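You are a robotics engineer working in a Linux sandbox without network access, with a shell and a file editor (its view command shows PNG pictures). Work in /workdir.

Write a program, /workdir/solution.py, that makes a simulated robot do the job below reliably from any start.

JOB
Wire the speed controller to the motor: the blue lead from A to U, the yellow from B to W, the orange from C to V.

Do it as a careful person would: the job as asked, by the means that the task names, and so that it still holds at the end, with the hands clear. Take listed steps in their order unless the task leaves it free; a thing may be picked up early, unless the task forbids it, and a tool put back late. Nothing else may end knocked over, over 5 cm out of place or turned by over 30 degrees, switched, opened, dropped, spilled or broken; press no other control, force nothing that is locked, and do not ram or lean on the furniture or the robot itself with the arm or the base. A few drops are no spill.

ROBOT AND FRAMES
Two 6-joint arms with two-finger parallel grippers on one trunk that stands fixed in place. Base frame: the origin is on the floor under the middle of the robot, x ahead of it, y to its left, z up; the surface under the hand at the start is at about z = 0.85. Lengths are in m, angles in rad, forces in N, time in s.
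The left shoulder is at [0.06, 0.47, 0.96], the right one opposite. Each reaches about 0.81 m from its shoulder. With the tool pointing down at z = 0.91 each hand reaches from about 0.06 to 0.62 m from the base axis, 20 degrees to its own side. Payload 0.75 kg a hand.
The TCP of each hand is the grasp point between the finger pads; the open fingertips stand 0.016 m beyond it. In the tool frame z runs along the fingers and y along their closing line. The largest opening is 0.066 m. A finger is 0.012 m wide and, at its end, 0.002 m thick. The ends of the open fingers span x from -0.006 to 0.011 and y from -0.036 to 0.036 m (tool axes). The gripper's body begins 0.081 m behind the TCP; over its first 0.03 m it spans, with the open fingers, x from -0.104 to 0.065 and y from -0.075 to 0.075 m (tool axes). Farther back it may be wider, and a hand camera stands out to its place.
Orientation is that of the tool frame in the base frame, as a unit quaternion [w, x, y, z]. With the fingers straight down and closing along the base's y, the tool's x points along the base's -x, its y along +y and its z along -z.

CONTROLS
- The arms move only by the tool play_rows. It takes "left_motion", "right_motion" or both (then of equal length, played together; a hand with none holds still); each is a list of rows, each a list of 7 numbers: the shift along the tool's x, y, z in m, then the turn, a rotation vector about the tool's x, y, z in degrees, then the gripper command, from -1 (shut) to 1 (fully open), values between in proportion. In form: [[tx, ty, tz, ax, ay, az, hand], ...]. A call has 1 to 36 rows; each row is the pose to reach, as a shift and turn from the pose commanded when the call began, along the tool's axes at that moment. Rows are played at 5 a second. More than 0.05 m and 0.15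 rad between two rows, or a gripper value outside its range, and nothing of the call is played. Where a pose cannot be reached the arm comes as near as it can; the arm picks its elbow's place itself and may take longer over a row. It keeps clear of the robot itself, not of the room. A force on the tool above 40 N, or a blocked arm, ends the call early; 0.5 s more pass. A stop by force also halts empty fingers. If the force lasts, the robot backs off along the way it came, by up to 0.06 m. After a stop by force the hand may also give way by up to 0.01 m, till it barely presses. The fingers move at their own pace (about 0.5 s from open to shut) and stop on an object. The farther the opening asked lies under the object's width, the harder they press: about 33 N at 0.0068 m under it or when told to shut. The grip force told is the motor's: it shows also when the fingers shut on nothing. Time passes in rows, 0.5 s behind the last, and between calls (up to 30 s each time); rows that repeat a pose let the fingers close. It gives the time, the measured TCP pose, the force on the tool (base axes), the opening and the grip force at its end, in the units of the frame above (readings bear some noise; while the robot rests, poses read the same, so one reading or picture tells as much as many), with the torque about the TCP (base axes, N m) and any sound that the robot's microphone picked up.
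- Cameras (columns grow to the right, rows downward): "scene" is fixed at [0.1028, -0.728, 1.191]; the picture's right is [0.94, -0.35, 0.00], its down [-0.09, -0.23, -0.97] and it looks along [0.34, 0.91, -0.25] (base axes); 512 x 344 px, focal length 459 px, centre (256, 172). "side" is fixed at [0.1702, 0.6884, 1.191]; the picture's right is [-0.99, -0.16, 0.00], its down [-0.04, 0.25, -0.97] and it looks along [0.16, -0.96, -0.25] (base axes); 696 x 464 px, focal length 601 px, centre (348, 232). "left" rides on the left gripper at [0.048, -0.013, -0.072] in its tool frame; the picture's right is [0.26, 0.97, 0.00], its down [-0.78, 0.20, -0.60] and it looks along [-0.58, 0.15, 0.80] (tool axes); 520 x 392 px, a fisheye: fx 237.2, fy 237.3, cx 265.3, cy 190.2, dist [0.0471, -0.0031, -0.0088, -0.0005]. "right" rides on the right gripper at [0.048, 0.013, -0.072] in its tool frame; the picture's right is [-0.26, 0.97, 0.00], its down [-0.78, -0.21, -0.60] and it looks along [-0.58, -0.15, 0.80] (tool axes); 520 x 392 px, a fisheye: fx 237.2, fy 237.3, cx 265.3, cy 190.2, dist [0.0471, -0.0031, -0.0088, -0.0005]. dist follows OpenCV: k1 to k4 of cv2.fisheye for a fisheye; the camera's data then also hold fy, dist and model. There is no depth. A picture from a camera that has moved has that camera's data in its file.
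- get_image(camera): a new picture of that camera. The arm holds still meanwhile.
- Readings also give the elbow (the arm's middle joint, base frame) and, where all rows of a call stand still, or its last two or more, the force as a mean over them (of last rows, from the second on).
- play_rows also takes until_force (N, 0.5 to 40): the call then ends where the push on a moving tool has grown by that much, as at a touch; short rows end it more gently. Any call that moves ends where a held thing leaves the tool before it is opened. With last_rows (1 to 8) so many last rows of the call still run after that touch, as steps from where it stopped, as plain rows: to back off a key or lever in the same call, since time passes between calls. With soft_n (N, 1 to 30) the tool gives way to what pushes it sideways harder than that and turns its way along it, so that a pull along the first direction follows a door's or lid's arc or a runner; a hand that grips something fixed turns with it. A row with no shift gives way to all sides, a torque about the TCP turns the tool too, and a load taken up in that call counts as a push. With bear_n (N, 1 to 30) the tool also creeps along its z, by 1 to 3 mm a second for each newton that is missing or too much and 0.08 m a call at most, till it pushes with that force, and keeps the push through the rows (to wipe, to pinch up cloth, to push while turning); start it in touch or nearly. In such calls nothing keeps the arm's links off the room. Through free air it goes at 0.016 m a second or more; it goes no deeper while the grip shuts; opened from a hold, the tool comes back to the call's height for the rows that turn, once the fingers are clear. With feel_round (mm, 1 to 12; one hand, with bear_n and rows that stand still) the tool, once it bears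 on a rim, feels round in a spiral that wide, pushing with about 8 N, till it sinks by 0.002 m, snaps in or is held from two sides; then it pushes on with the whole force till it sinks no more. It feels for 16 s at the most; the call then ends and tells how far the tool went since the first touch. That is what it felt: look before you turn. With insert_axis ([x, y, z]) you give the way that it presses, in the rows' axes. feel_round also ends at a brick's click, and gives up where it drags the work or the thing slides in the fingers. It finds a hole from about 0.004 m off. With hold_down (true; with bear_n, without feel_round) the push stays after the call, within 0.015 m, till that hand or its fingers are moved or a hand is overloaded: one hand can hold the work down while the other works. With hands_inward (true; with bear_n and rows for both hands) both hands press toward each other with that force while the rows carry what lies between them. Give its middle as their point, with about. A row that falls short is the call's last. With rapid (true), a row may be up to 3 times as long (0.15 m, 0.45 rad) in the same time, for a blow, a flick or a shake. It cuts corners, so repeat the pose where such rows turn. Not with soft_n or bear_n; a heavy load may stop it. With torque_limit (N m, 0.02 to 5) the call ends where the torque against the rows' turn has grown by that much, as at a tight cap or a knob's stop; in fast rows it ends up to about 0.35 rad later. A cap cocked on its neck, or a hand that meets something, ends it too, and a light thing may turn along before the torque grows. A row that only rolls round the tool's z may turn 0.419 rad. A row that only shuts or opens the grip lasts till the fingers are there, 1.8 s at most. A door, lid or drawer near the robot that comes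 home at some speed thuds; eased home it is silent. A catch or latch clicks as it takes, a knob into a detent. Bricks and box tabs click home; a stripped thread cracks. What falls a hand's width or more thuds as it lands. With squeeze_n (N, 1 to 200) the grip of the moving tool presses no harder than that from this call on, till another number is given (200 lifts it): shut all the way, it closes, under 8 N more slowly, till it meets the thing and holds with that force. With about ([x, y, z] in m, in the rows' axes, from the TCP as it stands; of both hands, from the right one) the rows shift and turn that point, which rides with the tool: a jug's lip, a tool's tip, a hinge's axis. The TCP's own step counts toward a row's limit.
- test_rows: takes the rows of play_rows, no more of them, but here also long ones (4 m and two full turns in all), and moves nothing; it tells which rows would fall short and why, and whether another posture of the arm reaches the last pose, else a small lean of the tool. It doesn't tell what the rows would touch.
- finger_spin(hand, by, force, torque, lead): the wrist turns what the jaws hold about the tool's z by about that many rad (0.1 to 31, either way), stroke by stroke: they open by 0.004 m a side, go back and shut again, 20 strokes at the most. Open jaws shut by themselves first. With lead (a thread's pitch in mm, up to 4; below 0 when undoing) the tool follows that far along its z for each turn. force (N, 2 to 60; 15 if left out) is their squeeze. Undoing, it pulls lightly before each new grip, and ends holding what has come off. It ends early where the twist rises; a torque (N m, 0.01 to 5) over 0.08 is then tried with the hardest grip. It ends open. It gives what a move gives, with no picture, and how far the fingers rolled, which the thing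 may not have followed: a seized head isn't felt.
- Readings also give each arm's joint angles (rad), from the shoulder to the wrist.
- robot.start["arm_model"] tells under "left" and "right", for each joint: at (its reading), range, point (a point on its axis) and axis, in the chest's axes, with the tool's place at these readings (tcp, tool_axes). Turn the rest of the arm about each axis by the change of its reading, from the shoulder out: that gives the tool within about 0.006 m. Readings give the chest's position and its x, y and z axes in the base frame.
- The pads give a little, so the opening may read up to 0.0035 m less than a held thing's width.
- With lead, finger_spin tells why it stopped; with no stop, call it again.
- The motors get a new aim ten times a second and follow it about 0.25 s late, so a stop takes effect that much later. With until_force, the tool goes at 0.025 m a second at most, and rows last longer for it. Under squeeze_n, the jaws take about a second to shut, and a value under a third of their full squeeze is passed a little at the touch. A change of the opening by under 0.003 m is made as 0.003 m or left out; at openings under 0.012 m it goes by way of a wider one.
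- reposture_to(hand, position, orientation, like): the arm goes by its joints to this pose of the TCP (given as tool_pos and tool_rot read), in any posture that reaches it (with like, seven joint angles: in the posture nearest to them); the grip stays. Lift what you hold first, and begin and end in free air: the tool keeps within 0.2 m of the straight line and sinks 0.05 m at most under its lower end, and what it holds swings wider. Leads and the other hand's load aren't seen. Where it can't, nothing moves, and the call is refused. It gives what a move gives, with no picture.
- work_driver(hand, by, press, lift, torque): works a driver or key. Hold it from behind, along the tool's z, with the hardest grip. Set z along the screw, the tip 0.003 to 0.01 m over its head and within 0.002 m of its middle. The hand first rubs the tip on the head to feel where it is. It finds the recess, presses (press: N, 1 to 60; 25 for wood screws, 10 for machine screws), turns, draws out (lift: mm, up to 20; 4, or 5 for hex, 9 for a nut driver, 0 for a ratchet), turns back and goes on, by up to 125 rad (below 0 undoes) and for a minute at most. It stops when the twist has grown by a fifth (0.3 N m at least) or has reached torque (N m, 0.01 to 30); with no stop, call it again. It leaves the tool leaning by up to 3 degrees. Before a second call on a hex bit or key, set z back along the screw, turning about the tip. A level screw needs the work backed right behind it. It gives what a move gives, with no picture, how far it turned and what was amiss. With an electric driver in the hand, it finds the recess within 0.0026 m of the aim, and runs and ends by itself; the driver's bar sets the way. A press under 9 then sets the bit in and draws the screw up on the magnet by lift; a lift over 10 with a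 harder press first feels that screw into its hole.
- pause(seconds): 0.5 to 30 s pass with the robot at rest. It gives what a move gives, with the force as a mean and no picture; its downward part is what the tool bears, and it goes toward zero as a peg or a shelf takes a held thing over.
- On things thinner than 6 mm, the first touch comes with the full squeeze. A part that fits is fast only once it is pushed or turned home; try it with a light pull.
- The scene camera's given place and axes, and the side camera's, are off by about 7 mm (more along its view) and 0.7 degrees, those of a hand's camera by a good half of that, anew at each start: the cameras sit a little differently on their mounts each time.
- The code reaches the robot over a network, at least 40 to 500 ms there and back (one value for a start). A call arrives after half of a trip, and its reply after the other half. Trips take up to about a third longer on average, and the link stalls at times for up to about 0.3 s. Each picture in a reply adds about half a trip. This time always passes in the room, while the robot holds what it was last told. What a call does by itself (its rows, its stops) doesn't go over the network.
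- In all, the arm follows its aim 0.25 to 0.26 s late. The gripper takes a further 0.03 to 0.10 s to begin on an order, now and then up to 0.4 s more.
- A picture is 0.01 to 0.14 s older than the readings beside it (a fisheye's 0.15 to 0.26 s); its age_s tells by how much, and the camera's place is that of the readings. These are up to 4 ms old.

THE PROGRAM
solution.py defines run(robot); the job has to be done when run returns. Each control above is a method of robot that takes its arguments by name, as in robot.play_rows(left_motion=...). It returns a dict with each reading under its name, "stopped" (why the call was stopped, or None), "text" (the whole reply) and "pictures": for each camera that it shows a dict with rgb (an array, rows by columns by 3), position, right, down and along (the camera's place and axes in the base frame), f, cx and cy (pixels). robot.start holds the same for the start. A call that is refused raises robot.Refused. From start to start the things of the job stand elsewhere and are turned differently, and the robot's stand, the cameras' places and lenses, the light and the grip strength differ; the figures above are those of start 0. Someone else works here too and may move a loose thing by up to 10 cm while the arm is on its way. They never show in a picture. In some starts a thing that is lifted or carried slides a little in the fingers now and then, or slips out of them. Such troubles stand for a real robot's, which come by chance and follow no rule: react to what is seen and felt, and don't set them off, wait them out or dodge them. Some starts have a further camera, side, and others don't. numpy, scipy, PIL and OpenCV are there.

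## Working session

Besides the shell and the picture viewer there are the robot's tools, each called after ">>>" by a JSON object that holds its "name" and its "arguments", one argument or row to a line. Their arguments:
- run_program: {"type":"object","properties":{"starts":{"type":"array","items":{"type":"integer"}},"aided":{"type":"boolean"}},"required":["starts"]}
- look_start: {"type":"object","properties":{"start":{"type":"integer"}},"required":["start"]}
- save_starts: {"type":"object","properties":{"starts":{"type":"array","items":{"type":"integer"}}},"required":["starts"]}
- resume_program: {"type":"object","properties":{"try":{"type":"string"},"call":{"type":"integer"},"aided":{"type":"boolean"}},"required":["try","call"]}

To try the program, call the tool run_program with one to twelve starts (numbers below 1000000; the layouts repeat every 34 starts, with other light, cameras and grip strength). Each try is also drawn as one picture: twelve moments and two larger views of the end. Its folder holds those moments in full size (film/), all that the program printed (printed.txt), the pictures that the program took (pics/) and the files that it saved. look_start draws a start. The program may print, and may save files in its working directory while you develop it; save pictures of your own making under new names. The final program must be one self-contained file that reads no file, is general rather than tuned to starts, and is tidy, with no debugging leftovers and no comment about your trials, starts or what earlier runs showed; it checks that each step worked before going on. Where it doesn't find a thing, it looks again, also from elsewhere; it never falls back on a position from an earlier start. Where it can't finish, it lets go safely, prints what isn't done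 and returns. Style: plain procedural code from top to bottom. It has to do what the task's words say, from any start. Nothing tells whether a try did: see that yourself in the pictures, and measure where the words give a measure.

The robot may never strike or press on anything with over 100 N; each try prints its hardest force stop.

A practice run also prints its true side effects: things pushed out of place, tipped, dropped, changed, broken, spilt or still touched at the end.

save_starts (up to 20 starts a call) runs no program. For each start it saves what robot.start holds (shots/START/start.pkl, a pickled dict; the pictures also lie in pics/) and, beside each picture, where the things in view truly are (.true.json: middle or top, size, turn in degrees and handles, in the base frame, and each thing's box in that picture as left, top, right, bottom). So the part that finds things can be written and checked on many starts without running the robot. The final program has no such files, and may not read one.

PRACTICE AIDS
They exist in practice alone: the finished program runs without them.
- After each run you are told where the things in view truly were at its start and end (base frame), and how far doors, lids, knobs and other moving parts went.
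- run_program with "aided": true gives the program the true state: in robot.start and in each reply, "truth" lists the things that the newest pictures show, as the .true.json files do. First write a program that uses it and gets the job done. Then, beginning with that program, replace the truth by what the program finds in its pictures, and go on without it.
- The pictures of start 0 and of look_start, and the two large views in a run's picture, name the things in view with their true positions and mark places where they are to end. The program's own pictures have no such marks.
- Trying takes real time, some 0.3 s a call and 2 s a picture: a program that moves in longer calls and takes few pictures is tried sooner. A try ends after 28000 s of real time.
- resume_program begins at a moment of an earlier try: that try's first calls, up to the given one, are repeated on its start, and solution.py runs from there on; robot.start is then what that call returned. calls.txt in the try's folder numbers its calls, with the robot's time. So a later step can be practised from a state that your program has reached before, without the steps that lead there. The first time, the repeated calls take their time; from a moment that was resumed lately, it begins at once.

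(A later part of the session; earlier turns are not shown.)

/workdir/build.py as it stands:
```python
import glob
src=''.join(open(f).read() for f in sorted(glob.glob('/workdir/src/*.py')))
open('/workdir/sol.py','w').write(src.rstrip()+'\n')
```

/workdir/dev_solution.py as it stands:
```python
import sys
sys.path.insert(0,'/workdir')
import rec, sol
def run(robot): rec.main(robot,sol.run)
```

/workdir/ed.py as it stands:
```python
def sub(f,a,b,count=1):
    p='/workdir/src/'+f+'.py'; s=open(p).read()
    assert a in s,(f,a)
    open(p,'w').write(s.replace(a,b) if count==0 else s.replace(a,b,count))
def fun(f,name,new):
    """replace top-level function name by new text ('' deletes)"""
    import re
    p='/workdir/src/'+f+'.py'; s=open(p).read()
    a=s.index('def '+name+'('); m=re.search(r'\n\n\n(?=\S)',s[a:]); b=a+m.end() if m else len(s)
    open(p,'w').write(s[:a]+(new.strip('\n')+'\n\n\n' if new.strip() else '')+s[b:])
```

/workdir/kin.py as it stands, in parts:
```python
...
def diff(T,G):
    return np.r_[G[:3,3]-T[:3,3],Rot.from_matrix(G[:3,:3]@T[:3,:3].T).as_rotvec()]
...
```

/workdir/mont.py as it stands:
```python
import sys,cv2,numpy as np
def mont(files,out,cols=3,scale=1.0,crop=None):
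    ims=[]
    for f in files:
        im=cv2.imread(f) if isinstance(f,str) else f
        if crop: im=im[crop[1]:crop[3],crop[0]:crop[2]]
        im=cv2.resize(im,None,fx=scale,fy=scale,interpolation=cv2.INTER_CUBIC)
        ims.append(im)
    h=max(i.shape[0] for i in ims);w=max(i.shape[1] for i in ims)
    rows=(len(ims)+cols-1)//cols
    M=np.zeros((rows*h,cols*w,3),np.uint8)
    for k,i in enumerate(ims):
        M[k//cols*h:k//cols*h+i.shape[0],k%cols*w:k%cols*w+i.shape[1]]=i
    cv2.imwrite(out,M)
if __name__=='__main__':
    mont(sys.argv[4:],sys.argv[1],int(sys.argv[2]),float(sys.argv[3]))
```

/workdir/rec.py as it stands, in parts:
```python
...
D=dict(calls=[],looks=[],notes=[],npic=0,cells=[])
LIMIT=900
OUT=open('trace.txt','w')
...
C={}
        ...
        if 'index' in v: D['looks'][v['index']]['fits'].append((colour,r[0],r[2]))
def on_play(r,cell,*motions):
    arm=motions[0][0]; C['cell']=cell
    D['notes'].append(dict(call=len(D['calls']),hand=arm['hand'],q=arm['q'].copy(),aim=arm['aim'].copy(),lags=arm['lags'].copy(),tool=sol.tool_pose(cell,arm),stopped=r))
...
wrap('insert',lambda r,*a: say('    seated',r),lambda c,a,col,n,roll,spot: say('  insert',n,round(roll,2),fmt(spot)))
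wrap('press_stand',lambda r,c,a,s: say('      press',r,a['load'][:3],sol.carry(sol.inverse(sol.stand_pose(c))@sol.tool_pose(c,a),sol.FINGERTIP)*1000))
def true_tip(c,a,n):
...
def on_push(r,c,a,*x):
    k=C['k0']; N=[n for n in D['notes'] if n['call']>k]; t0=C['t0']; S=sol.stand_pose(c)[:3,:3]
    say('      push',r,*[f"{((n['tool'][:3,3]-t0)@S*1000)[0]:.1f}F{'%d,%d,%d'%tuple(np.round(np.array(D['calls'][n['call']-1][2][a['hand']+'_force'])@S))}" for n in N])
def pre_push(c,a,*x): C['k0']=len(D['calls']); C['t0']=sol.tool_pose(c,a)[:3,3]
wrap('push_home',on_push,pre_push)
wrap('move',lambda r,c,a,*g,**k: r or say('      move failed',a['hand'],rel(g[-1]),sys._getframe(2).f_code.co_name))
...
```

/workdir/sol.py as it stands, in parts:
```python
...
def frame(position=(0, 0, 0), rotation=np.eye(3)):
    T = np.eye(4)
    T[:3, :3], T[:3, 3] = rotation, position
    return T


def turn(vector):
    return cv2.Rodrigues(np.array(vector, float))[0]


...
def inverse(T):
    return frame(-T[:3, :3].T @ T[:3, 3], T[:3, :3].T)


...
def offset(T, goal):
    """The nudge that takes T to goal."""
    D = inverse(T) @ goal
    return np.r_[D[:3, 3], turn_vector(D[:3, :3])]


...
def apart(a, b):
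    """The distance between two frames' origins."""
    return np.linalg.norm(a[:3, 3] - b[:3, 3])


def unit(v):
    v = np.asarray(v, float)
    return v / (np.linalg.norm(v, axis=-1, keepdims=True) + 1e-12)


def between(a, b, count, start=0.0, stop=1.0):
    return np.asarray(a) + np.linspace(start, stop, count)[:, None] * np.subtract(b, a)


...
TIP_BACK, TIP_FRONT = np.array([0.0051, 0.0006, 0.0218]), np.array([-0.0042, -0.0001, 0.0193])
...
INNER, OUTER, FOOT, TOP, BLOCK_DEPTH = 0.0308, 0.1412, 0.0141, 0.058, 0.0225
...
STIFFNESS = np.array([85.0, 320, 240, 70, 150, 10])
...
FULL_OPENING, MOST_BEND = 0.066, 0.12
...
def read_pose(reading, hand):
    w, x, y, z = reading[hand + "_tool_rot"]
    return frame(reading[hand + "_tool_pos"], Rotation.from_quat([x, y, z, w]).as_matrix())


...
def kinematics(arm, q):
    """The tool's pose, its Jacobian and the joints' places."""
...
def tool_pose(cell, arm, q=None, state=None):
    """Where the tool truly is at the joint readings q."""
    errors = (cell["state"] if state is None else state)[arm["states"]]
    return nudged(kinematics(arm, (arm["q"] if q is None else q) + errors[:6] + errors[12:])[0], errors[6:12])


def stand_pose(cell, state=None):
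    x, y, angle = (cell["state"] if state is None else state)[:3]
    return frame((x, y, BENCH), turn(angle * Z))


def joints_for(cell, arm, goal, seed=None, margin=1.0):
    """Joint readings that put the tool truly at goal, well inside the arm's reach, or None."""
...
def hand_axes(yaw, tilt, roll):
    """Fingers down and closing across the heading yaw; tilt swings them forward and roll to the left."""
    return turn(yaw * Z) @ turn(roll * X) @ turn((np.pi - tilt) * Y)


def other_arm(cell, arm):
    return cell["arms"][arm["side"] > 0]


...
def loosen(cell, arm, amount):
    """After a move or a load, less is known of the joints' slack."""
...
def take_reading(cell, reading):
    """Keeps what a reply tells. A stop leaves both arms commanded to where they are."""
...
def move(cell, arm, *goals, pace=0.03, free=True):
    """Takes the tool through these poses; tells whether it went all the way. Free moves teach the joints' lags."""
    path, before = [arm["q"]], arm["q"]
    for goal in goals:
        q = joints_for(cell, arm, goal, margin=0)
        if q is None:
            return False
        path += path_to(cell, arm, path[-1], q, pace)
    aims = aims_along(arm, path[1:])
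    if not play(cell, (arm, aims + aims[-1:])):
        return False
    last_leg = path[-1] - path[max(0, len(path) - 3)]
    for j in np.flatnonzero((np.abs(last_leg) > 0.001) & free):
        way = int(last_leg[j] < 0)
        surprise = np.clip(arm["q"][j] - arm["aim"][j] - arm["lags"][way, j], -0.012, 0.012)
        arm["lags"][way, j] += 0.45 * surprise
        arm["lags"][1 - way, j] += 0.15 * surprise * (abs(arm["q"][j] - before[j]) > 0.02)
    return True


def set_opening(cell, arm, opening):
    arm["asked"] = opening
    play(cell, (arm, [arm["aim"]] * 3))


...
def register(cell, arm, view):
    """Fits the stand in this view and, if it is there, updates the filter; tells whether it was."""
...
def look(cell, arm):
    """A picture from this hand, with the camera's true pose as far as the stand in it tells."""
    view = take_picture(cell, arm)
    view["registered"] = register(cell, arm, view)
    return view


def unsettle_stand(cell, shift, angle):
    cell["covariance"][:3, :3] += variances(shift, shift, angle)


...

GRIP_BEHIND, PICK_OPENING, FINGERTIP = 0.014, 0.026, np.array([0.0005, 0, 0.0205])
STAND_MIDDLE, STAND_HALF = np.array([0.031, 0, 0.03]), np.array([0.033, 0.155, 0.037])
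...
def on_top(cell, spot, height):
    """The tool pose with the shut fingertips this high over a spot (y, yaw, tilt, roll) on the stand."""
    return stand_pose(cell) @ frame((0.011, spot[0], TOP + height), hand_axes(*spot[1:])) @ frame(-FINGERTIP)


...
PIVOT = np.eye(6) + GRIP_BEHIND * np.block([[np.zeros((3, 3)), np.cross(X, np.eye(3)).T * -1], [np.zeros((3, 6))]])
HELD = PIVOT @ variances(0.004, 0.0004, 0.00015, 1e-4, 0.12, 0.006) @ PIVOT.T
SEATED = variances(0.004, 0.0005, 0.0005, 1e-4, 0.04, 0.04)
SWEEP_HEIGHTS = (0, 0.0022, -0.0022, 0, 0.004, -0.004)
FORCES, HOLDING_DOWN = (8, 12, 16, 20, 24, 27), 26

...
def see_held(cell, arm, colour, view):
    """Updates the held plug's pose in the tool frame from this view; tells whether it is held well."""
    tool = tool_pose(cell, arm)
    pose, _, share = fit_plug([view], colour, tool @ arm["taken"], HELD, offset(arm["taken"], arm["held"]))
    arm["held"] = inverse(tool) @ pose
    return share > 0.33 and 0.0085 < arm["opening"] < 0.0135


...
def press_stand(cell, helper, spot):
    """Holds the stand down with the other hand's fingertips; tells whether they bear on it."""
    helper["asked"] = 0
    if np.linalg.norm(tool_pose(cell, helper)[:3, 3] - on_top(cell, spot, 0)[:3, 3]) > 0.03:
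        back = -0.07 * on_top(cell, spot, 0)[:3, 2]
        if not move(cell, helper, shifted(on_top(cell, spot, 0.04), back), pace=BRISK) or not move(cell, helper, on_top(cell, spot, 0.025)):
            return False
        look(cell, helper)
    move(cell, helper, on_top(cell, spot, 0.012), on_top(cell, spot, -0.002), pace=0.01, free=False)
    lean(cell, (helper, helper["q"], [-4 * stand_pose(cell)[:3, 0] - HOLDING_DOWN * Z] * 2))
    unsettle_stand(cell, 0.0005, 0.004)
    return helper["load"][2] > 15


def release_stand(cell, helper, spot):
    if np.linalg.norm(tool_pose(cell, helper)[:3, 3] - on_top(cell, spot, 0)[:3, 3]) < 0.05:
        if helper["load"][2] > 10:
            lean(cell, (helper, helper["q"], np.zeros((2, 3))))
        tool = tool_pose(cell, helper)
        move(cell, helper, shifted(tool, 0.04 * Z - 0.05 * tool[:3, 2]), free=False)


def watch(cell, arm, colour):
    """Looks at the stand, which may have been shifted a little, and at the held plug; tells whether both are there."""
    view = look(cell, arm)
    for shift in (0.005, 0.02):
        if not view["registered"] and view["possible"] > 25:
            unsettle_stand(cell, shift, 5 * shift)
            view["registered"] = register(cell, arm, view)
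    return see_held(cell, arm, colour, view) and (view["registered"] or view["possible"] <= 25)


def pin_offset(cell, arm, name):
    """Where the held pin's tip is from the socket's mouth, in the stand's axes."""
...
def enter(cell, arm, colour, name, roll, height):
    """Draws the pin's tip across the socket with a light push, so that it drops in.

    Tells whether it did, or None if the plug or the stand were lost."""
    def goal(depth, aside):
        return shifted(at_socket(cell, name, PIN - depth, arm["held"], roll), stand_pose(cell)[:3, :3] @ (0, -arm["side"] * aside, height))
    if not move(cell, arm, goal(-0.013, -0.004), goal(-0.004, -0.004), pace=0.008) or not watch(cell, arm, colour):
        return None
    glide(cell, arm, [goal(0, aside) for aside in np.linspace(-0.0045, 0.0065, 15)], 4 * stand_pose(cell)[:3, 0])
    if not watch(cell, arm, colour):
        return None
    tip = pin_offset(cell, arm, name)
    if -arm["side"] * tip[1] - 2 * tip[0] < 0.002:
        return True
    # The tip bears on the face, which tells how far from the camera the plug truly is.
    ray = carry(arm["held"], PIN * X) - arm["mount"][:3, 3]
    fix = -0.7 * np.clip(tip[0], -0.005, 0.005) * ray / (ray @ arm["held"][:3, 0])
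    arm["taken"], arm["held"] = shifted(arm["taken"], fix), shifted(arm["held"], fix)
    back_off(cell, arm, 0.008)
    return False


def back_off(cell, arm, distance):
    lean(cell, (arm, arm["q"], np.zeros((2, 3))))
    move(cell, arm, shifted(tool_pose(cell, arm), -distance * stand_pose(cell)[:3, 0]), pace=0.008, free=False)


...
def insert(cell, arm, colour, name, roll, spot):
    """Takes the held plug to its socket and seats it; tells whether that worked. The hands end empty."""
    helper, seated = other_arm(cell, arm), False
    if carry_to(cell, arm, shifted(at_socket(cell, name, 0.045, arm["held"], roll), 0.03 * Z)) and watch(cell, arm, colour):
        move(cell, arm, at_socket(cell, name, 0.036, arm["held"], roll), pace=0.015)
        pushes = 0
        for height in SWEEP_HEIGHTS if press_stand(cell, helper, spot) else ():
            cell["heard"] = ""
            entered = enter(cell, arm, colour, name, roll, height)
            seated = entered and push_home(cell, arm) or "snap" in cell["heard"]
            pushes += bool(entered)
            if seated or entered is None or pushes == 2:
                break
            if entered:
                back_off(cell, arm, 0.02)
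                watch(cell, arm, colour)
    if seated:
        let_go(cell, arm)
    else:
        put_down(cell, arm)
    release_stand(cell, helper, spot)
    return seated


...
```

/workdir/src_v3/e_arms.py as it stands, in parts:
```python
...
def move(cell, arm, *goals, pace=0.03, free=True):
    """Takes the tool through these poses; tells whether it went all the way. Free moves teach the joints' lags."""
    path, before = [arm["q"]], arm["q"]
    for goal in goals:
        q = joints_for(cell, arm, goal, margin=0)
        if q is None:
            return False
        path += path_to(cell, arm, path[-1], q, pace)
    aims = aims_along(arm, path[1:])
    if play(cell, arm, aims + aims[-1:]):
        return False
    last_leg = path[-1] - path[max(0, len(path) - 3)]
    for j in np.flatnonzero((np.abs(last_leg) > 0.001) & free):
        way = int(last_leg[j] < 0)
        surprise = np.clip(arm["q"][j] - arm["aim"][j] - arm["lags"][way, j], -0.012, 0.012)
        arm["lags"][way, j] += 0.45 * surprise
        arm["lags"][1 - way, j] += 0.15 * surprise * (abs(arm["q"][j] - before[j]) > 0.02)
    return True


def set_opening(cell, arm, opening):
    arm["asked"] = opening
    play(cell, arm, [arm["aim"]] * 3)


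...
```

```bash
cd /workdir && python3 - <<'E'
from ed import *
fun('e_arms','play','''
def play(cell, arm, aims):
    """Commands joint aims, one a row; tells whether all were played."""
    grip = float(np.clip(2 * arm["asked"] / FULL_OPENING - 1, -1, 1))
    for first in range(0, len(aims), 36):
        poses = [kinematics(arm, aim)[0] for aim in aims[first:first + 36]]
        steps = [offset(arm["command"], pose) for pose in poses]
        rows = [[*map(float, step[:3]), *map(float, np.degrees(step[3:])), grip] for step in steps]
        reading = cell["robot"].play_rows(**{arm["hand"] + "_motion": rows})
        take_reading(cell, reading)
        if reading["stopped"] or "out of reach" in reading["text"]:
            arm["aim"], arm["command"] = arm["q"], read_pose(reading, arm["hand"])
            return False
        arm["aim"], arm["command"] = aims[first + len(poses) - 1], poses[-1]
    return True
''')
sub('e_arms','play(cell, (arm, aims + aims[-1:]))','play(cell, arm, aims + aims[-1:])')
sub('e_arms','play(cell, (arm, [arm["aim"]] * 3))','play(cell, arm, [arm["aim"]] * 3)')
fun('e_arms','bend','')
fun('e_arms','lean','''
def lean(cell, arm, force, path=None):
    """Bends the soft joints so that the fingertips push with this force, at rest or along a path of close readings.

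    The joints' friction is led along the path, or else along the force."""
    path = np.array([arm["q"]] if path is None else path)
    T, J, _ = kinematics(arm, path[0])
    bend = np.clip(J.T @ np.r_[force, np.cross(0.016 * T[:3, 2], force)] / STIFFNESS, -MOST_BEND, MOST_BEND)
    steps, giving = np.diff([arm["q"], *path], axis=0), np.linalg.solve(J, np.r_[unit(force), 0, 0, 0])
    rising = np.where(np.abs(steps) > 0.0004, steps > 0, np.clip(0.5 + giving, 0, 1))
    aims = path + bend - rising * arm["lags"][0] - (1 - rising) * arm["lags"][1]
    aims = np.clip(aims, arm["range"][:, 0] + 0.1, arm["range"][:, 1] - 0.1)
    way = offset(arm["command"], kinematics(arm, aims[0])[0])
    count = int(max(np.linalg.norm(way[:3]) / 0.01, np.linalg.norm(way[3:]) / 0.1)) + 2
    loosen(cell, arm, 0.15)
    return play(cell, arm, [*between(arm["aim"], aims[0], count)[1:-1], *aims, aims[-1]])
''')
fun('e_arms','glide','''
def glide(cell, arm, force, goals):
    """Takes the tool through these close poses, one a row, while it pushes with this force."""
    path = [joints_for(cell, arm, goal, arm["q"], margin=0) for goal in goals]
    return all(q is not None for q in path) and lean(cell, arm, force, path)
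''')
sub('g_planning','GRIP_BEHIND, PICK_OPENING, FINGERTIP = 0.014, 0.026, np.array([0.0005, 0, 0.0205])','GRIP_BEHIND, PICK_OPENING = 0.014, 0.026')
sub('g_planning','frame((0.011, spot[0], TOP + height), hand_axes(*spot[1:])) @ frame(-FINGERTIP)','frame((0.011, spot[0], TOP + height), hand_axes(*spot[1:])) @ frame(-TIP_BACK)')
sub('h_handling','1e-4, 0.12, 0.006)','1e-4, 0.015, 0.006)')
sub('h_handling','''FORCES, HOLDING_DOWN = (8, 12, 16, 20, 24, 27), 26''','''FORCES, HOLDING = (9, 13, 17, 21, 25, 28), np.array([-6, 0, -26])''')
sub('h_handling','''on_top(cell, spot, -0.002), pace''','''on_top(cell, spot, -0.003), pace''')
sub('h_handling','''lean(cell, (helper, helper["q"], [-4 * stand_pose(cell)[:3, 0] - HOLDING_DOWN * Z] * 2))''','''lean(cell, helper, stand_pose(cell)[:3, :3] @ HOLDING)''')
sub('h_handling','''lean(cell, (helper, helper["q"], np.zeros((2, 3))))''','''lean(cell, helper, np.zeros(3))''')
sub('h_handling','''lean(cell, (arm, arm["q"], np.zeros((2, 3))))''','''lean(cell, arm, np.zeros(3))''')
sub('h_handling','''glide(cell, arm, [goal(0, aside) for aside in np.linspace(-0.0045, 0.0065, 15)], 4 * stand_pose(cell)[:3, 0])''','''glide(cell, arm, 4 * stand_pose(cell)[:3, 0], [goal(0, aside) for aside in np.linspace(-0.0045, 0.0055, 14)])''')
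fun('h_handling','watch','''
def watch(cell, arm, colour):
    """Looks at the stand, which may have been shifted a little, and at the held plug; tells whether it is held well."""
    view = look(cell, arm)
    if not view["registered"] and view["possible"] > 40:
        covariance = cell["covariance"].copy()
        unsettle_stand(cell, 0.006, 0.03)
        if not register(cell, arm, view):
            cell["covariance"] = covariance
    return see_held(cell, arm, colour, view)
''')
fun('h_handling','push_home','''
def push_home(cell, arm, name, roll):
    """Rocks the plug about its pin, so that it can't jam, and pushes ever harder; tells whether it snapped in."""
    helper, angles = other_arm(cell, arm), np.linspace(0, 2 * np.pi, 15)
    holding = tool_pose(cell, helper)
    rocking = [frame(rotation=turn((0, 0.055 * np.sin(angle), 0.02 * np.sin(2 * angle)))) for angle in angles]
    for force in FORCES:
        if "snap" in cell["heard"] or apart(holding, tool_pose(cell, helper)) > 0.008:
            break
        axes = (stand_pose(cell) @ frame(rotation=turn(roll * X)))[:3, :3]
        pivot = arm["held"] @ frame(0.011 * X)
        centre = frame((tool_pose(cell, arm) @ pivot)[:3, 3], axes)
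        if not glide(cell, arm, force * axes[:, 0], [centre @ rock @ inverse(pivot) for rock in rocking]):
            break
    lean(cell, arm, 2 * stand_pose(cell)[:3, 0])
    unsettle_stand(cell, 0.002, 0.015)
    return "snap" in cell["heard"]
''')
sub('h_handling','push_home(cell, arm) or','push_home(cell, arm, name, roll) or')
s=open('rec.py').read()
s=s.replace("def on_play(r,cell,*motions):\n    arm=motions[0][0]; C","def on_play(r,cell,arm,aims):\n    C").replace('sol.FINGERTIP','sol.TIP_BACK')
s=s.replace("""for n in N])
def pre_push(c,a,*x): C['k0']""","""for n in N],'helper',(sol.tool_pose(c,sol.other_arm(c,a))[:3,3]-C['h0'])@S*1000)
def pre_push(c,a,*x): C['h0']=sol.tool_pose(c,sol.other_arm(c,a))[:3,3]; C['k0']""")
s=s.replace("LIMIT=900","LIMIT=700")
open('rec.py','w').write(s)
E
python3 build.py; cp dev_solution.py solution.py
cat > tr.sh <<'E'
#!/bin/bash
# tr.sh RUNPREFIX [pattern to drop]
for d in runs/$1*; do echo; echo "== $d"; grep -vE "camera|find_stand|\^\^|${2:-zzzz}" $d/trace.txt | sed -E 's/^\[[0-9]+ (p[0-9]+) [0-9]+s\] *(SURVEY)/\n\1 \2/; s/^\[[^]]*\] */; /; s/ +/ /g; s/\[ /[/g; s/ \]/]/g' | cut -c1-${3:-200} | tr -d '\n' | sed -E 's/(p[0-9]+ SURVEY)/\n\1/g'; done; echo
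E
chmod +x tr.sh
```

```text
(no output)
```

>>> {"name": "run_program", "arguments": {
  "starts": [0,3,7,20]
}}

```text
start 0: the program ran to its end; ended at 537 s after 317 calls; force stops 0; side effects: none; picture: runs/016_start0/film.png
truly, at the start (base frame, m): yellow lead middle [0.298, 0.137, 0.853]; yellow plug middle [0.385, 0.169, 0.856], turned -101.0 degrees; yellow plug middle [0.366, 0.075, 0.856], turned -101.0 degrees; orange lead middle [0.288, -0.045, 0.853]; orange plug middle [0.366, 0.003, 0.856], turned -90.0 degrees; orange plug middle [0.366, -0.093, 0.856], turned -90.0 degrees; blue lead middle [0.289, -0.179, 0.853]; blue plug middle [0.367, -0.13, 0.856], turned -89.0 degrees; blue plug middle [0.369, -0.226, 0.856], turned -89.0 degrees; motor test stand middle [0.487, -0.015, 0.883], turned -90.0 degrees; receiver switch middle [0.563, -0.096, 0.873], slid to 0.0 (shut 0.0, open 0.01); servo test board middle [0.595, -0.14, 0.872], turned -84.0 degrees; servo arm middle [0.627, -0.182, 0.899], turned to -0.0 degrees (shut -50.0, open 50.0)
truly, at the end (base frame, m): yellow lead middle [0.373, 0.023, 0.88]; yellow plug middle [0.443, 0.111, 0.882], turned -104.0 degrees; yellow plug middle [0.389, -0.09, 0.882], turned -106.0 degrees; orange lead middle [0.344, 0.029, 0.876]; orange plug middle [0.434, 0.076, 0.882], turned -105.0 degrees; orange plug middle [0.399, -0.055, 0.882], turned -105.0 degrees; blue lead middle [0.4, 0.075, 0.899]; blue plug middle [0.452, 0.146, 0.882], turned -105.0 degrees; blue plug middle [0.408, -0.021, 0.882], turned -105.0 degrees; cover screw middle [0.561, 0.338, 0.854], turned 3.0 degrees; cover screw middle [0.573, 0.339, 0.854], turned 3.0 degrees; spares tray middle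 [0.59, 0.365, 0.857], turned -87.0 degrees; new battery lead middle [0.598, 0.382, 0.854]; motor test stand middle [0.461, 0.017, 0.883], turned -105.0 degrees; new board plug middle [0.629, 0.371, 0.855], turned -90.0 degrees; new battery plug middle [0.626, 0.398, 0.856], turned -90.0 degrees
truly, parts that move: receiver switch slides from 0 (shut) to 10 (open) mm: 0 at the start, 0 to 0 on the way, 0 at the end; servo arm turns from -50 (shut) to 50 (open) degrees: -0 at the start, -0 to -0 on the way, -0 at the end; tester button slides from 0 (shut) to 3 (open) mm: -0 at the start, -0 to -0 on the way, -0 at the end
All three leads are plugged in.

start 3: the program ran to its end; ended at 701 s after 379 calls; force stops 0; side effects: mt stand is still touched; mt yellow w is still touched; picture: runs/016_start3/film.png
truly, at the start (base frame, m): yellow lead middle [0.299, 0.135, 0.853]; yellow plug middle [0.364, 0.2, 0.856], turned -77.0 degrees; yellow plug middle [0.386, 0.106, 0.856], turned -77.0 degrees; orange lead middle [0.288, -0.063, 0.853]; orange plug middle [0.329, 0.02, 0.856], turned -58.0 degrees; orange plug middle [0.38, -0.062, 0.856], turned -58.0 degrees; blue lead middle [0.32, -0.156, 0.853]; blue plug middle [0.401, -0.112, 0.856], turned -93.0 degrees; blue plug middle [0.396, -0.208, 0.856], turned -93.0 degrees; motor test stand middle [0.478, 0.019, 0.883], turned -89.0 degrees; receiver switch middle [0.563, -0.096, 0.873], slid to 0.0 (shut 0.0, open 0.01); servo test board middle [0.595, -0.14, 0.872], turned -84.0 degrees; servo arm middle [0.627, -0.182, 0.899], turned to -0.0 degrees (shut -50.0, open 50.0)
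truly, at the end (base frame, m): yellow lead middle [0.338, -0.066, 0.881]; yellow plug middle [0.351, 0.049, 0.882], turned -65.0 degrees; yellow plug middle [0.422, -0.144, 0.885], turned -60.0 degrees; orange lead middle [0.287, -0.061, 0.853]; orange plug middle [0.329, 0.021, 0.856], turned -59.0 degrees; orange plug middle [0.38, -0.062, 0.856], turned -60.0 degrees; blue lead middle [0.329, -0.036, 0.879]; blue plug middle [0.336, 0.082, 0.882], turned -65.0 degrees; blue plug middle [0.407, -0.075, 0.882], turned -66.0 degrees; motor test stand middle [0.424, -0.012, 0.883], turned -65.0 degrees; receiver switch middle [0.563, -0.096, 0.873], slid to 0.0 (shut 0.0, open 0.01); servo test board middle [0.595, -0.14, 0.872], turned -84.0 degrees; servo arm middle [0.627, -0.182, 0.899], turned to -0.0 degrees (shut -50.0, open 50.0); tester button middle [0.717, -0.037, 0.89], slid to -0.0 (shut 0.0, open 0.003); battery tester middle [0.75, 0.0, 0.872], turned -94.0 degrees; spare battery pack middle [0.77, -0.187, 0.864], turned -87.0 degrees
truly, parts that move: receiver switch slides from 0 (shut) to 10 (open) mm: 0 at the start, 0 to 0 on the way, 0 at the end; servo arm turns from -50 (shut) to 50 (open) degrees: -0 at the start, -0 to -0 on the way, -0 at the end; tester button slides from 0 (shut) to 3 (open) mm: -0 at the start, -0 to -0 on the way, -0 at the end
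CRASH

start 7: the program ran to its end; ended at 561 s after 337 calls; force stops 0; side effects: none; picture: runs/016_start7/film.png
truly, at the start (base frame, m): yellow lead middle [0.254, 0.234, 0.853]; yellow plug middle [0.346, 0.226, 0.856], turned -127.0 degrees; yellow plug middle [0.289, 0.149, 0.856], turned -127.0 degrees; orange lead middle [0.241, 0.013, 0.853]; orange plug middle [0.319, 0.061, 0.856], turned -90.0 degrees; orange plug middle [0.319, -0.035, 0.856], turned -90.0 degrees; blue lead middle [0.266, -0.116, 0.853]; blue plug middle [0.347, -0.071, 0.856], turned -92.0 degrees; blue plug middle [0.343, -0.167, 0.856], turned -92.0 degrees; motor test stand middle [0.437, 0.035, 0.883], turned -90.0 degrees; cover screw middle [0.499, 0.388, 0.854], turned 3.0 degrees; receiver switch middle [0.513, -0.046, 0.873], slid to 0.0 (shut 0.0, open 0.01); cover screw middle [0.511, 0.388, 0.854], turned 3.0 degrees; servo test board middle [0.545, -0.09, 0.872], turned -84.0 degrees; spares tray middle [0.54, 0.415, 0.857], turned -87.0 degrees; servo arm middle [0.577, -0.132, 0.899], turned to -0.0 degrees (shut -50.0, open 50.0)
truly, at the end (base frame, m): yellow lead middle [0.202, 0.075, 0.852]; yellow plug middle [0.241, 0.1, 0.857], turned -94.0 degrees; yellow plug middle [0.275, 0.135, 0.856], turned -31.0 degrees; orange lead middle [0.269, 0.044, 0.853]; orange plug middle [0.364, 0.082, 0.856], turned -94.0 degrees; orange plug middle [0.321, -0.037, 0.856], turned -116.0 degrees; blue lead middle [0.345, 0.085, 0.888]; blue plug middle [0.395, 0.157, 0.882], turned -90.0 degrees; blue plug middle [0.395, -0.015, 0.882], turned -91.0 degrees; cover screw middle [0.499, 0.388, 0.854], turned 3.0 degrees; cover screw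 middle [0.511, 0.388, 0.854], turned 3.0 degrees; cover screw middle [0.523, 0.389, 0.854], turned 3.0 degrees; spares tray middle [0.54, 0.415, 0.857], turned -87.0 degrees; new battery lead middle [0.548, 0.432, 0.854]; new charge port middle [0.587, 0.387, 0.86], turned -87.0 degrees; new battery plug middle [0.576, 0.448, 0.856], turned -90.0 degrees
truly, parts that move: receiver switch slides from 0 (shut) to 10 (open) mm: 0 at the start, 0 to 0 on the way, 0 at the end; servo arm turns from -50 (shut) to 50 (open) degrees: -0 at the start, -0 to -0 on the way, -0 at the end; tester button slides from 0 (shut) to 3 (open) mm: -0 at the start, -0 to -0 on the way, -0 at the end
Not done: yellow in B, yellow in W, orange in C, orange in V

start 20: the program ran to its end; ended at 701 s after 398 calls; force stops 4, the hardest at 51 N; side effects: none; picture: runs/016_start20/film.png
truly, at the start (base frame, m): yellow lead middle [0.241, 0.105, 0.853]; yellow plug middle [0.303, 0.173, 0.856], turned -74.0 degrees; yellow plug middle [0.33, 0.081, 0.856], turned -74.0 degrees; orange lead middle [0.257, -0.058, 0.853]; orange plug middle [0.327, 0.001, 0.856], turned -81.0 degrees; orange plug middle [0.342, -0.094, 0.856], turned -81.0 degrees; blue lead middle [0.24, -0.191, 0.853]; blue plug middle [0.314, -0.136, 0.856], turned -85.0 degrees; blue plug middle [0.323, -0.232, 0.856], turned -85.0 degrees; motor test stand middle [0.434, -0.047, 0.883], turned -90.0 degrees; receiver switch middle [0.513, -0.096, 0.873], slid to 0.0 (shut 0.0, open 0.01); servo arm middle [0.577, -0.182, 0.899], turned to -0.0 degrees (shut -50.0, open 50.0); servo test board middle [0.545, -0.14, 0.872], turned -84.0 degrees; cover screw middle [0.487, 0.337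, 0.854], turned 3.0 degrees; cover screw middle [0.499, 0.338, 0.854], turned 3.0 degrees; cover screw middle [0.523, 0.339, 0.854], turned 3.0 degrees
truly, at the end (base frame, m): yellow lead middle [0.326, -0.037, 0.886]; yellow plug middle [0.371, 0.064, 0.882], turned -91.0 degrees; yellow plug middle [0.367, -0.143, 0.882], turned -92.0 degrees; orange lead middle [0.281, -0.02, 0.861]; orange plug middle [0.365, 0.028, 0.882], turned -91.0 degrees; orange plug middle [0.349, -0.091, 0.856], turned -105.0 degrees; blue lead middle [0.304, 0.02, 0.881]; blue plug middle [0.372, 0.1, 0.882], turned -91.0 degrees; blue plug middle [0.368, -0.072, 0.882], turned -91.0 degrees; motor test stand middle [0.412, -0.022, 0.883], turned -91.0 degrees; receiver switch middle [0.513, -0.096, 0.873], slid to 0.0 (shut 0.0, open 0.01); servo test board middle [0.545, -0.14, 0.872], turned -84.0 degrees; servo arm middle [0.577, -0.182, 0.899], turned to -0.0 degrees (shut -50.0, open 50.0); cover screw middle [0.523, 0.339, 0.854], turned 3.0 degrees; spares tray middle [0.54, 0.365, 0.857], turned -87.0 degrees; tester button middle [0.667, -0.037, 0.89], slid to -0.0 (shut 0.0, open 0.003)
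truly, parts that move: receiver switch slides from 0 (shut) to 10 (open) mm: 0 at the start, 0 to 0 on the way, 0 at the end; servo arm turns from -50 (shut) to 50 (open) degrees: -0 at the start, -0 to -0 on the way, -0 at the end; tester button slides from 0 (shut) to 3 (open) mm: -0 at the start, -0 to -0 on the way, -0 at the end
CRASH
```

```bash
cd /workdir && ./tr.sh 016_start0 "picked True|zzz" 230; ./tr.sh 016_start3 "picked True|File" 230
```

```text
== runs/016_start0

p9 SURVEY blue (-79,-115,8 -2d) (-77,-212,7 -3d) stand [454.3 -9.5 5.1]; pick right (-79,-115,8 -2d) (0.26, 0.0); lay (-66,-10,6 34d)
p16 SURVEY blue (-70,-12,8 38d) (-76,-216,7 -28d) stand [454.4 -7.4 14.1]; pick right (-76,-216,7 -28d) (0.26, 0.0); insert U 0.22 (0.04, -1.3, 0.44, 0.0); press True [10.6 -6.1 30.9] [10.1 37.2 59.9]; tip [2.2 0.2 -2.9] sh 0.58 57 [-6.1 -6.4 -3.]; push True 2.7F-11,-5,0 7.8F-11,-3,0 10.5F-18,-5,-1 14.9F-18,-3,-5 15.1F-8,-6,3 helper [-0.1 0.2 -0.]; seated True
p27 SURVEY blue (-43,-1,9 -12d) stand [453.9 -10.8 -3.6]; pick left (-43,-1,9 -12d) (0.26, 0.0); insert A -0.22 (0.04, 1.3, 0.6, 0.0); press True [7.3 2.2 25.3] [11.9 39.2 58.9]; tip [3.4 0.1 -1.1] sh 0.96 45 [-6.7 5.5 -2.1]; push True 4.7F-6,1,-5 7.7F-13,3,-3 11.7F-16,2,-5 11.7F-5,2,2 helper [0.1 -0.2 -0.1]; seated True
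p38 SURVEY yellow (-59,185,7 -3d) (-87,93,6 -7d) stand [453.5 -10.7 -3.3]; pick left (-87,93,6 -7d) (0.26, 0.0); lay (-66,-20,6 17d)
p45 SURVEY yellow (-86,132,8 35d) (-84,-25,6 1d) stand [454. -10.4 -2.4]; pick left (-86,132,8 35d) (0.26, 0.0); insert B -0.35 (0.04, 1.3, 0.6, 0.26); press True [14.1 9. 24.6] [11.9 39.6 60.1]; tip [3.8 -0.2 -1.4] sh 0.98 67 [-7.5 6.8 -0.5]; push True 3.6F-7,1,-4 6.4F-13,2,-3 8.0F-14,1,-5 12.1F-16,-1,-6 12.1F-6,3,3 helper [-0.8 -0.1 -0.3]; seated True
p56 SURVEY yellow (-68,-27,7 -15d) stand [453.3 -8.8 0.2]; pick right (-68,-27,7 -15d) (0.26, 0.0); picked False 0.0257
p64 SURVEY yellow (-83,-45,7 -42d) stand [452.6 -10.8 -1.9]; pick right (-83,-45,7 -42d) (0.26, 0.0); insert W 0.22 (-0.04, -1.3, 0.6, 0.0); press True [8.2 -5.2 25.1] [12. -38. 59.2]; tip [3.7 2.2 -2.2] sh 0.73 37 [-4.6 -4.9 -2.1]; push True 3.3F-7,0,-3 8.6F-8,2,-3 12.6F-12,1,-5 15.1F-17,-1,-4 15.1F-6,-3,3 helper [-0.7 0.2 -0.]; seated True
p75 SURVEY orange (-85,18,7 2d) (-78,-78,7 -3d) stand [451.6 -10.2 -5.7]; pick right (-78,-78,7 -3d) (0.26, 0.0); insert V 0.1 (0.04, -1.3, 0.26, 0.0); press True [12.6 -7.6 26.1] [11.4 40.1 59.7]; tip [0.9 0.5 -2.6] sh 0.56 32 [-7.3 -6. -1.8]; push True 3.7F-6,-1,0 8.6F-9,0,-4 14.6F-10,2,-5 14.6F-1,3,-1 helper [-0.6 -0.3 0.1]; seated True
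p86 SURVEY orange (-87,24,7 31d) stand [451.2 -10.1 -6.9]; pick left (-87,24,7 31d) (0.26, 0.0); insert C -0.22 (-0.04, 1.3, 0.44, 0.0); press True [11.5 4.7 31.6] [12.3 -40.6 57.9]; tip [4. -1.5 -2.2] sh 0.77 42 [-6.5 6.2 -0.9]; push True 4.5F-6,-1,-3 7.3F-12,0,-4 11.2F-15,0,-5 11.1F-7,4,4 helper [0. -0. 0.]; seated True; real 1106 cpu 33

== runs/016_start3

p9 SURVEY blue (-39,-131,8 -5d) (-47,-225,8 -4d) stand [444.9 23.7 27.3]; pick right (-39,-131,8 -5d) (0.26, 0.0); lay (-66,-7,6 -0d)
p16 SURVEY blue (-68,-6,9 8d) (-70,-183,7 -35d) stand [444.4 21.8 30.3]; pick right (-70,-183,7 -35d) (0.26, 0.0); insert U 0.22 (0.04, -1.3, 0.44, 0.0); press True [6.1 -1.9 29.5] [13.8 39.6 59.3]; tip [3.6 0. -2.1] sh 0.65 45 [-8.4 -8.5 0.6]; push True 3.7F-10,-4,1 7.1F-13,-3,1 8.6F-17,-4,-2 12.8F-17,0,-5 12.8F-4,-1,6 helper [0.2 -0. 0.1]; seated True
p26 SURVEY blue (-67,-3,8 5d) stand [442.5 22.3 21.9]; pick left (-67,-3,8 5d) (0.26, 0.0); insert A -0.22 (0.04, 1.3, 0.6, 0.0); press True [8.9 3.3 25.5] [13. 41.2 58.9]; tip [3.9 0.3 -1.3] sh 0.60 37 [-5.6 4.2 -0.4]; push True 5.9F-5,-1,-5 12.1F-7,-2,-6 12.1F-6,3,1 helper [-0. 0. -0.1]; seated True
p36 SURVEY yellow (-68,188,8 12d) (-49,93,7 12d) stand [439.6 20. 20.8]; pick left (-49,93,7 12d) (0.26, 0.0); not registered left 0.54 35; lay (-147,40,6 0d); not registered left 0.19 139; not registered right 0.21 147
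p46 SURVEY yellow (19,191,7 -2d) (-76,68,7 -39d) stand [401.1 13.4 278.6]; pick left (19,191,7 -2d) (0.26, -0.17); insert B -0.35 (0.04, 1.3, 0.6, 0.26); not registered right 0.51 80; press True [11.9 8.3 27.2] [12.4 40.5 58.9]; tip [-0.1 -5. -0.7] sh 0.67 53 [-6.7 3. 0.3]; tip [-0. -3.6 1.3] sh 0.54 57 [-7.1 2.7 0.4]; tip [3.9 -0.5 -4.] sh 0.58 51 [-5.2 3.7 -2.1]; push True 6.1F-6,1,-3 8.4F-11,2,0 13.0F-13,2,-2 12.5F-5,3,-2 helper [-0.1 0. -0.1]; seated True
p61 SURVEY yellow (-44,66,8 35d) stand [400.7 14.1 275.2]; pick right (-44,66,8 35d) (0.26, 0.0); insert W 0.22 (-0.04, -1.3, 0.6, 0.0); not registered right 0.35 83; not registered left 0.42 52; press True [10.3 -4.6 28.7] [13.4 -41. 56.9]; tip [-1.2 16.4 2.2] sh 0.60 48 [-4.7 3. 0.3]; tip [-3.2 16.4 3.8] sh 0.52 49 [-5. 3.7 -0.7]; tip [-3.4 16.4 -1.3] sh 0.54 47 [-5. 3.7 0.]; tip [-6.4 17.6 0.3] sh 0.42 52 [-3.7 5.4 -0.8]; tip [-6.3 15.6 3.6] sh 0.46 57 [-5.8 4.4 -1.1]; tip [-5.2 15.7 -4.9] sh 0.50 49 [-4.5 4.5 -0.8]; seated False
p82 SURVEY yellow (-32,-90,8 -33d) stand [381.1 -2.8 390.5]; pick right (-32,-90,8 -33d) (0.26, 0.0); not registered right 0.53 32; insert W 0.1 (-0.04, -1.3, 0.26, -0.5); press True [-2.9 7.4 20.9] [-7.1 -38.6 48.7]; tip [-1.5 1.9 -1.3] sh 0.75 22 [-7.2 -7.9 -1.1]; not registered right 0.5 32; not registered right 0.5 30; tip [-0.1 2.7 2.1] sh 0.71 30 [-4.8 -5.8 0.8]; not registered right 0.41 29; tip [0.1 3.5 -2.5] sh 0.73 22 [-5.3 -5.7 -0.1]; not registered right 0.38 29; tip [0.3 5.5 -0.9] sh 0.77 29 [-5.7 -7.4 0.4]; not registered right 0.5 34; tip [0.7 6.1 3.6] sh 0.73 32 [-5.4 -6. -0.4]; not registered right 0.43 28; tip [0.2 5.5 -3.1] sh 0.62 22 [-5.4 -7. -0.6]; seated False
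p102 SURVEY yellow (-22,-113,7 -20d) stand [381. -7.6 400.3]; pick right (-22,-113,7 -20d) (0.26, 0.0); not registered right 0.5 28; not registered right 0.53 36; insert W 0.1 (-0.04, -1.3, 0.26, -0.5); not registered right 0.52 58; move failed left (47,-11,177 113d) press_stand; press False [1.6 -0.6 0.1] [73.4 353.2 196.9]; seated False
p110 SURVEY yellow (-44,-124,8 -17d) stand [385.7 -24. 416.7]; pick right (-44,-124,8 -17d) (0.26, 0.0); insert W 0.22 (-0.04, -1.3, 0.6, 0.0); press True [6.7 -0.1 27.9] [10.1 -40.8 58.8]; tip [1.3 3.7 1.2] sh 0.58 38 [-6.7 -5.4 1.1]Traceback (most recent call last): try: f(Rec(robot)) wire(cell, colour) if views is None or not next_step(cell, views, colour): r=f(*a,**k) plug_in(cell, colour, *min(ready)[1:]) elif insert(cell, arm, colour, name, *plan[1:]): r=f(*a,**k) seated = entered and push_home(cell, arm, name, roll) or "snap" in cell["heard"] r=f(*a,**k) if not glide(cell, arm, force * axes[:, 0], [centre @ rock @ inverse(pivot) for rock in rocking]): return all(q is not None for q in path) and lean(cell, arm, force, path) return play(cell, arm, [*between(arm["aim"], aims[0], count)[1:-1], *aims, aims[-1]]) r=f(*a,**k) reading = cell["robot"].play_rows(**{arm["hand"] + "_motion": rows}) if D.get('time',0)>LIMIT: raise TimeoutError()TimeoutError; real 1424 cpu 39
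```

```bash
cd /workdir && ./tr.sh 016_start7 "picked True|press True|not registered" 130; ./tr.sh 016_start20 "picked True|File|press True|not registered" 130 | cut -c1-900; python3 top.py 016_start0 2 3 4 5 6 7 8 016_start3 3 4 016_start7 3 4 5
```

```text
== runs/016_start7

p9 SURVEY blue (-48,-106,8 -7d) (-52,-202,7 -9d) stand [399.9 41.6 24.7]; pick right (-48,-106,8 -7d) (0.26, 0.0); lay (-66,-8,6 17d)
p16 SURVEY blue (-71,-5,8 35d) (-52,-206,7 -27d) stand [400.3 39.9 25.1]; pick right (-52,-206,7 -27d) (0.26, 0.0); insert U 0.22 (0.04, -1.3, 0.44, 0.0); tip [3. -0.7 -2.9] sh 0.60 29 [-7. -8.2 -0.1]; push True 5.2F-4,4,-5 8.7F-12,-3,-2 13.3F-13,0,-2 13.6F-2,0,2 helper [0.2 -0.1 -0.2]; seated True
p27 SURVEY blue (-46,9,8 -10d) stand [397.6 37.3 2.6]; pick left (-46,9,8 -10d) (0.26, 0.0); insert A -0.22 (0.04, 1.3, 0.6, 0.0); tip [2.7 0.3 -0.8] sh 0.85 44 [-6. 6.2 -0.3]; push True 5.0F-3,-2,-6 7.6F-10,0,-4 11.1F-13,1,-6 13.4F-18,2,-4 13.3F-4,1,0 helper [-0.3 -0.3 -0.1]; seated True
p38 SURVEY yellow (-132,243,6 151d) (-87,221,5 -25d) stand [396.7 38.3 -1.9]; pick left (-87,221,5 -25d) (0.26, 0.0); lay (-147,59,6 0d)
p45 SURVEY yellow (-124,109,8 55d) stand [397.5 37.9 -6.8]; pick left (-124,109,8 55d) (0.26, 0.0); refind failed 0.003 0.98; picked False 0.0264
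p50 SURVEY yellow (-124,110,7 54d) stand [397.9 38.2 -5.2]; pick left (-124,110,7 54d) (0.26, 0.0); refind failed 0.003 0.6; picked False 0.0265
p55 SURVEY yellow stand [398.1 38.3 -5.]; NOTHING TO TRY
p57 SURVEY orange (-99,30,6 8d) (-74,-70,7 -5d) stand [397.8 38.2 -3.9]; pick left (-99,30,6 8d) (0.26, 0.0); refind failed 0.003 0.29; picked False 0.0267
p64 SURVEY orange (-99,30,6 7d) (-74,-70,7 -5d) stand [398. 40. 0.1]; pick left (-99,30,6 7d) (0.26, 0.0); not held 0.29 0.0107; picked False 0.0107
p71 SURVEY orange (-99,31,7 6d) (-74,-70,7 -5d) stand [397.8 40.9 1.]; pick left (-99,31,7 6d) (0.26, 0.0); refind failed 0.003 0.19; picked False 0.0268
p77 SURVEY orange (-100,31,7 6d) (-74,-70,7 -5d) stand [397.6 41.4 0.8]; pick left (-100,31,7 6d) (0.26, 0.0); !! play_rows stopped in row 3 (left hand): the held thing left the tool; the commanded pose is now the measured one None []; move failed left (-110,29,33 -176d) pick; refind failed 0.003 0.25; picked False 0.0256
p84 SURVEY orange (-100,29,6 3d) (-74,-69,7 -5d) stand [397.6 41.5 0.7]; pick left (-100,29,6 3d) (0.26, 0.0); refind failed 0.003 0.27; picked False 0.0264
p91 SURVEY orange (-98,20,6 -0d) (-74,-70,7 -5d) stand [397. 41.6 1.8]; pick left (-98,20,6 -0d) (0.26, 0.0); insert C -0.22 (-0.04, 1.3, 0.44, 0.0); tip [-3.1 -0.9 -1.7] sh 0.52 42 [-12.1 11.2 0.9]; tip [-8.7 -8.1 -0.3] sh 0.56 48 [-13.6 8.7 0.5]; tip [-4.6 -5.6 -4.5] sh 0.60 47 [-12.6 8. -0.7]; tip [-2. -4.4 -2.2] sh 0.60 47 [-10.7 7.2 0.4]; tip [-0.7 -4.5 1.] sh 0.62 49 [-10.4 6.8 0.3]; tip [0.5 -4.8 -6.7] sh 0.65 48 [-10.2 6.9 0.4]; seated False; real 984 cpu 41

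== runs/016_start20

p9 SURVEY blue (-77,-89,8 3d) (-67,-185,8 5d) stand [397.8 -48. -0.4]; pick right (-77,-89,8 3d) (0.26, 0.0); lay (-96,-10,6 0d)
p16 SURVEY blue (-97,-10,9 14d) (-77,-177,7 -26d) stand [398.1 -46.5 0.8]; pick right (-77,-177,7 -26d) (0.26, 0.0); insert U 0.22 (0.04, -1.3, 0.44, 0.0); tip [1.9 -0. -1.9] sh 0.60 49 [-7.4 -8.7 -0.2]; push True 2.5F-10,-5,0 7.2F-10,-2,-1 10.1F-14,-2,-4 14.5F-17,-1,-6 14.4F-6,-5,2 helper [-0.7 0.3 -0.]; seated True
p27 SURVEY blue (-64,27,8 7d) stand [399.3 -48.5 -12.2]; pick left (-64,27,8 7d) (0.26, 0.0); insert A -0.22 (0.04, 1.3, 0.6, 0.0); tip [3.9 -0.1 -2.] sh 0.75 41 [-4.9 5. -2.]; push True 5.5F-7,2,-1 7.8F-9,1,-3 12.1F-14,0,-5 12.1F-3,1,1 helper [-0.4 -0.2 -0.]; seated True
p38 SURVEY yellow (-88,228,6 25d) (-62,135,7 29d) stand [398.2 -48.7 -11.6]; pick left (-62,135,7 29d) (0.26, 0.0); lay (-126,-1,6 0d)
p45 SURVEY yellow (-120,171,6 39d) (-124,-1,7 -3d) stand [397.9 -49. -13.1]; pick left (-120,171,6 39d) (0.26, 0.0); insert B -0.35 (0.04, 1.3, 0.44, 0.5); tip [3.9 -0.2 -1.2] sh 0.85 57 [-6.1 6.6 -0.4]; push True 5.3F-6,1,-1 7.9F-10,2,-2 11.8F-13,0,-4 12.0F-4,2,3 helper [-0. 0. -0.1]; seated True
p56 SURVEY yellow (-131,-28,7 -57d) stand [397.5 -49.4 -11.5]; pick right (-131,-28,7 -57d) (0.26, 0.0); insert W 0.22 (-0.04, -1.3, 0.6, 0.0); tip [0.5 2.2 -0.6] sh 0.56 38 [-5.6 -4. -1.1]; push False 0.5F-12,-4,0 1.0F-14,-4,-2 1.4F-17,-4,-1 3.9F-19,-3,-3 10.9F-17,-1,-5 25.0F-22,-6,1 24.6F-6,-1,3 helper [-0.3 0.3 -0.; not held 0.21 0.0107; not held 0.23 0.0107; seated False
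p69 SURVEY yellow (-49,-105,8 -12d) stand [396.4 -52.2 -14.9]; pick right (-49,-105,8 -12d) (0.26, 0.0); insert W 0.22 (-0.04, -1.3, 0.6, 0.0); tip [1.6 2.6 -2.4] sh 0.62 35 [-5.9 -4.7 -2.]; push True 3.2F-8,-1,-4 8.8F-10,-2,-1 11.5F-17,-4,2 15.4F-19,-3,-4 15.2F-8,-5,4 helper [-0.5 0.2 -0.1]; seated True
p80 SURVEY orange (-101,49,6 26d) (-20,-51,7 2d) stand [396.9 -52.1 -11.8]; pick left (-101,49,6 26d) (0.26, 0.0); insert C -0.22 (-0.04, 1.3, 0.44, 0.0); tip [0.9 0.3 -0.9] sh 0.65 40 [-11.4 13.9 4.4]; !! play_rows stopped in row 6 (left hand): the arm was blocked; the commanded pose is now the measured one None []; push False 0.9F-9,3,-2 2.2F-14,4,4 7.5F-17,6,0 9.8F-21,6,0 10.7F-1,0,7 10.6F-7,4,-4 helper [0.1 0.2 0.3]; tip [9.1 5.7 2.3] sh 0.58 47 [-8.2 12.4 -6.3]; push False 4.5F-7,3,-10 11.0F-8,1,-12 10.4F-2,1,-9 helper [6.3 -5.1 -0.1]; seated False
p97 SURVEY orange (-12,66,7 4d) (-15,-78,4 -18d) stand [371.9 -25. -14.6]; pick right (-12,66,7 4d) (0.44, 0.0); !! play_rows stopped in row 10 (right hand): the force on the tool passed its limit at 47 N (the readings are from after the sto; move failed right (-14,49,18 -175d) pick; refind failed 0.003 0.19; picked False 0.0243
p104 SURVEY orange (-25,66,7 173d) (-14,-71,7 -12d) stand [372.7 -24.9 -14.7]; pick right (-14,-71,7 -12d) (0.26, 0.33); !! play_rows stopped in row 7 (right hand): the force on the tool passed its limit at 46 N (the readings are from after the stop; move failed right (-37,-72,18 162d) pick; refind failed 0.003 0.25; picked False 0.0264
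p110 SURVEY orange (-24,66,7 174d) (-17,-77,5 -19d) stand [373. -25.2 -12.]; pick right (-17,-77,5 -19d) (0.26, 0.17); !! play_rows stopped in row 5 (right hand): the force on the tool passed its limit at 51 N (the readings are from after the stop; move failed right (-37,-69,18 163d) pick; refind failed 0.003 0.94; picked False 0.0246
p116 SURVEY orange (-25,66,7 175d) (-20,-75,6 -15d) stand [374. -24.9 -14.5]; pick right (-20,-75,6 -15d) (0.26, 0.0); !! play_rows stopped in row 6 (right hand): the force on the tool passed its limit at 49 N (the readings are from after the stop; move failed right (-41,-66,19 165d) pick; refind failed 0.003 0.1; picked False 0.0246
p122 SURVEY orange (-25,65,8 177d) (-19,-71,7 -11d) stand [374.7 -24.6 -18.2]; pick right (-19,-71,7 -11d) (0.26, 0.0)Traceback (most recent call last): try: f(Rec(robot)) wire(cell, colour) if views is None or not next_step(cell, views, colour): r=f(*a,**k) plug_in(cell, colour, *min(ready)[1:]) if not pick(cell, arm, colour, plug, grip): r=f(*a,**k) plug = refind_plug(look(cell, arm), colour, plug, spread) if move(cell, arm, grasp(height)) else None r=f(*a,**k) view = take_picture(cell, arm) if D.get('time',0)>LIMIT: raise TimeoutError()TimeoutError; real 1445 cpu 45
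```

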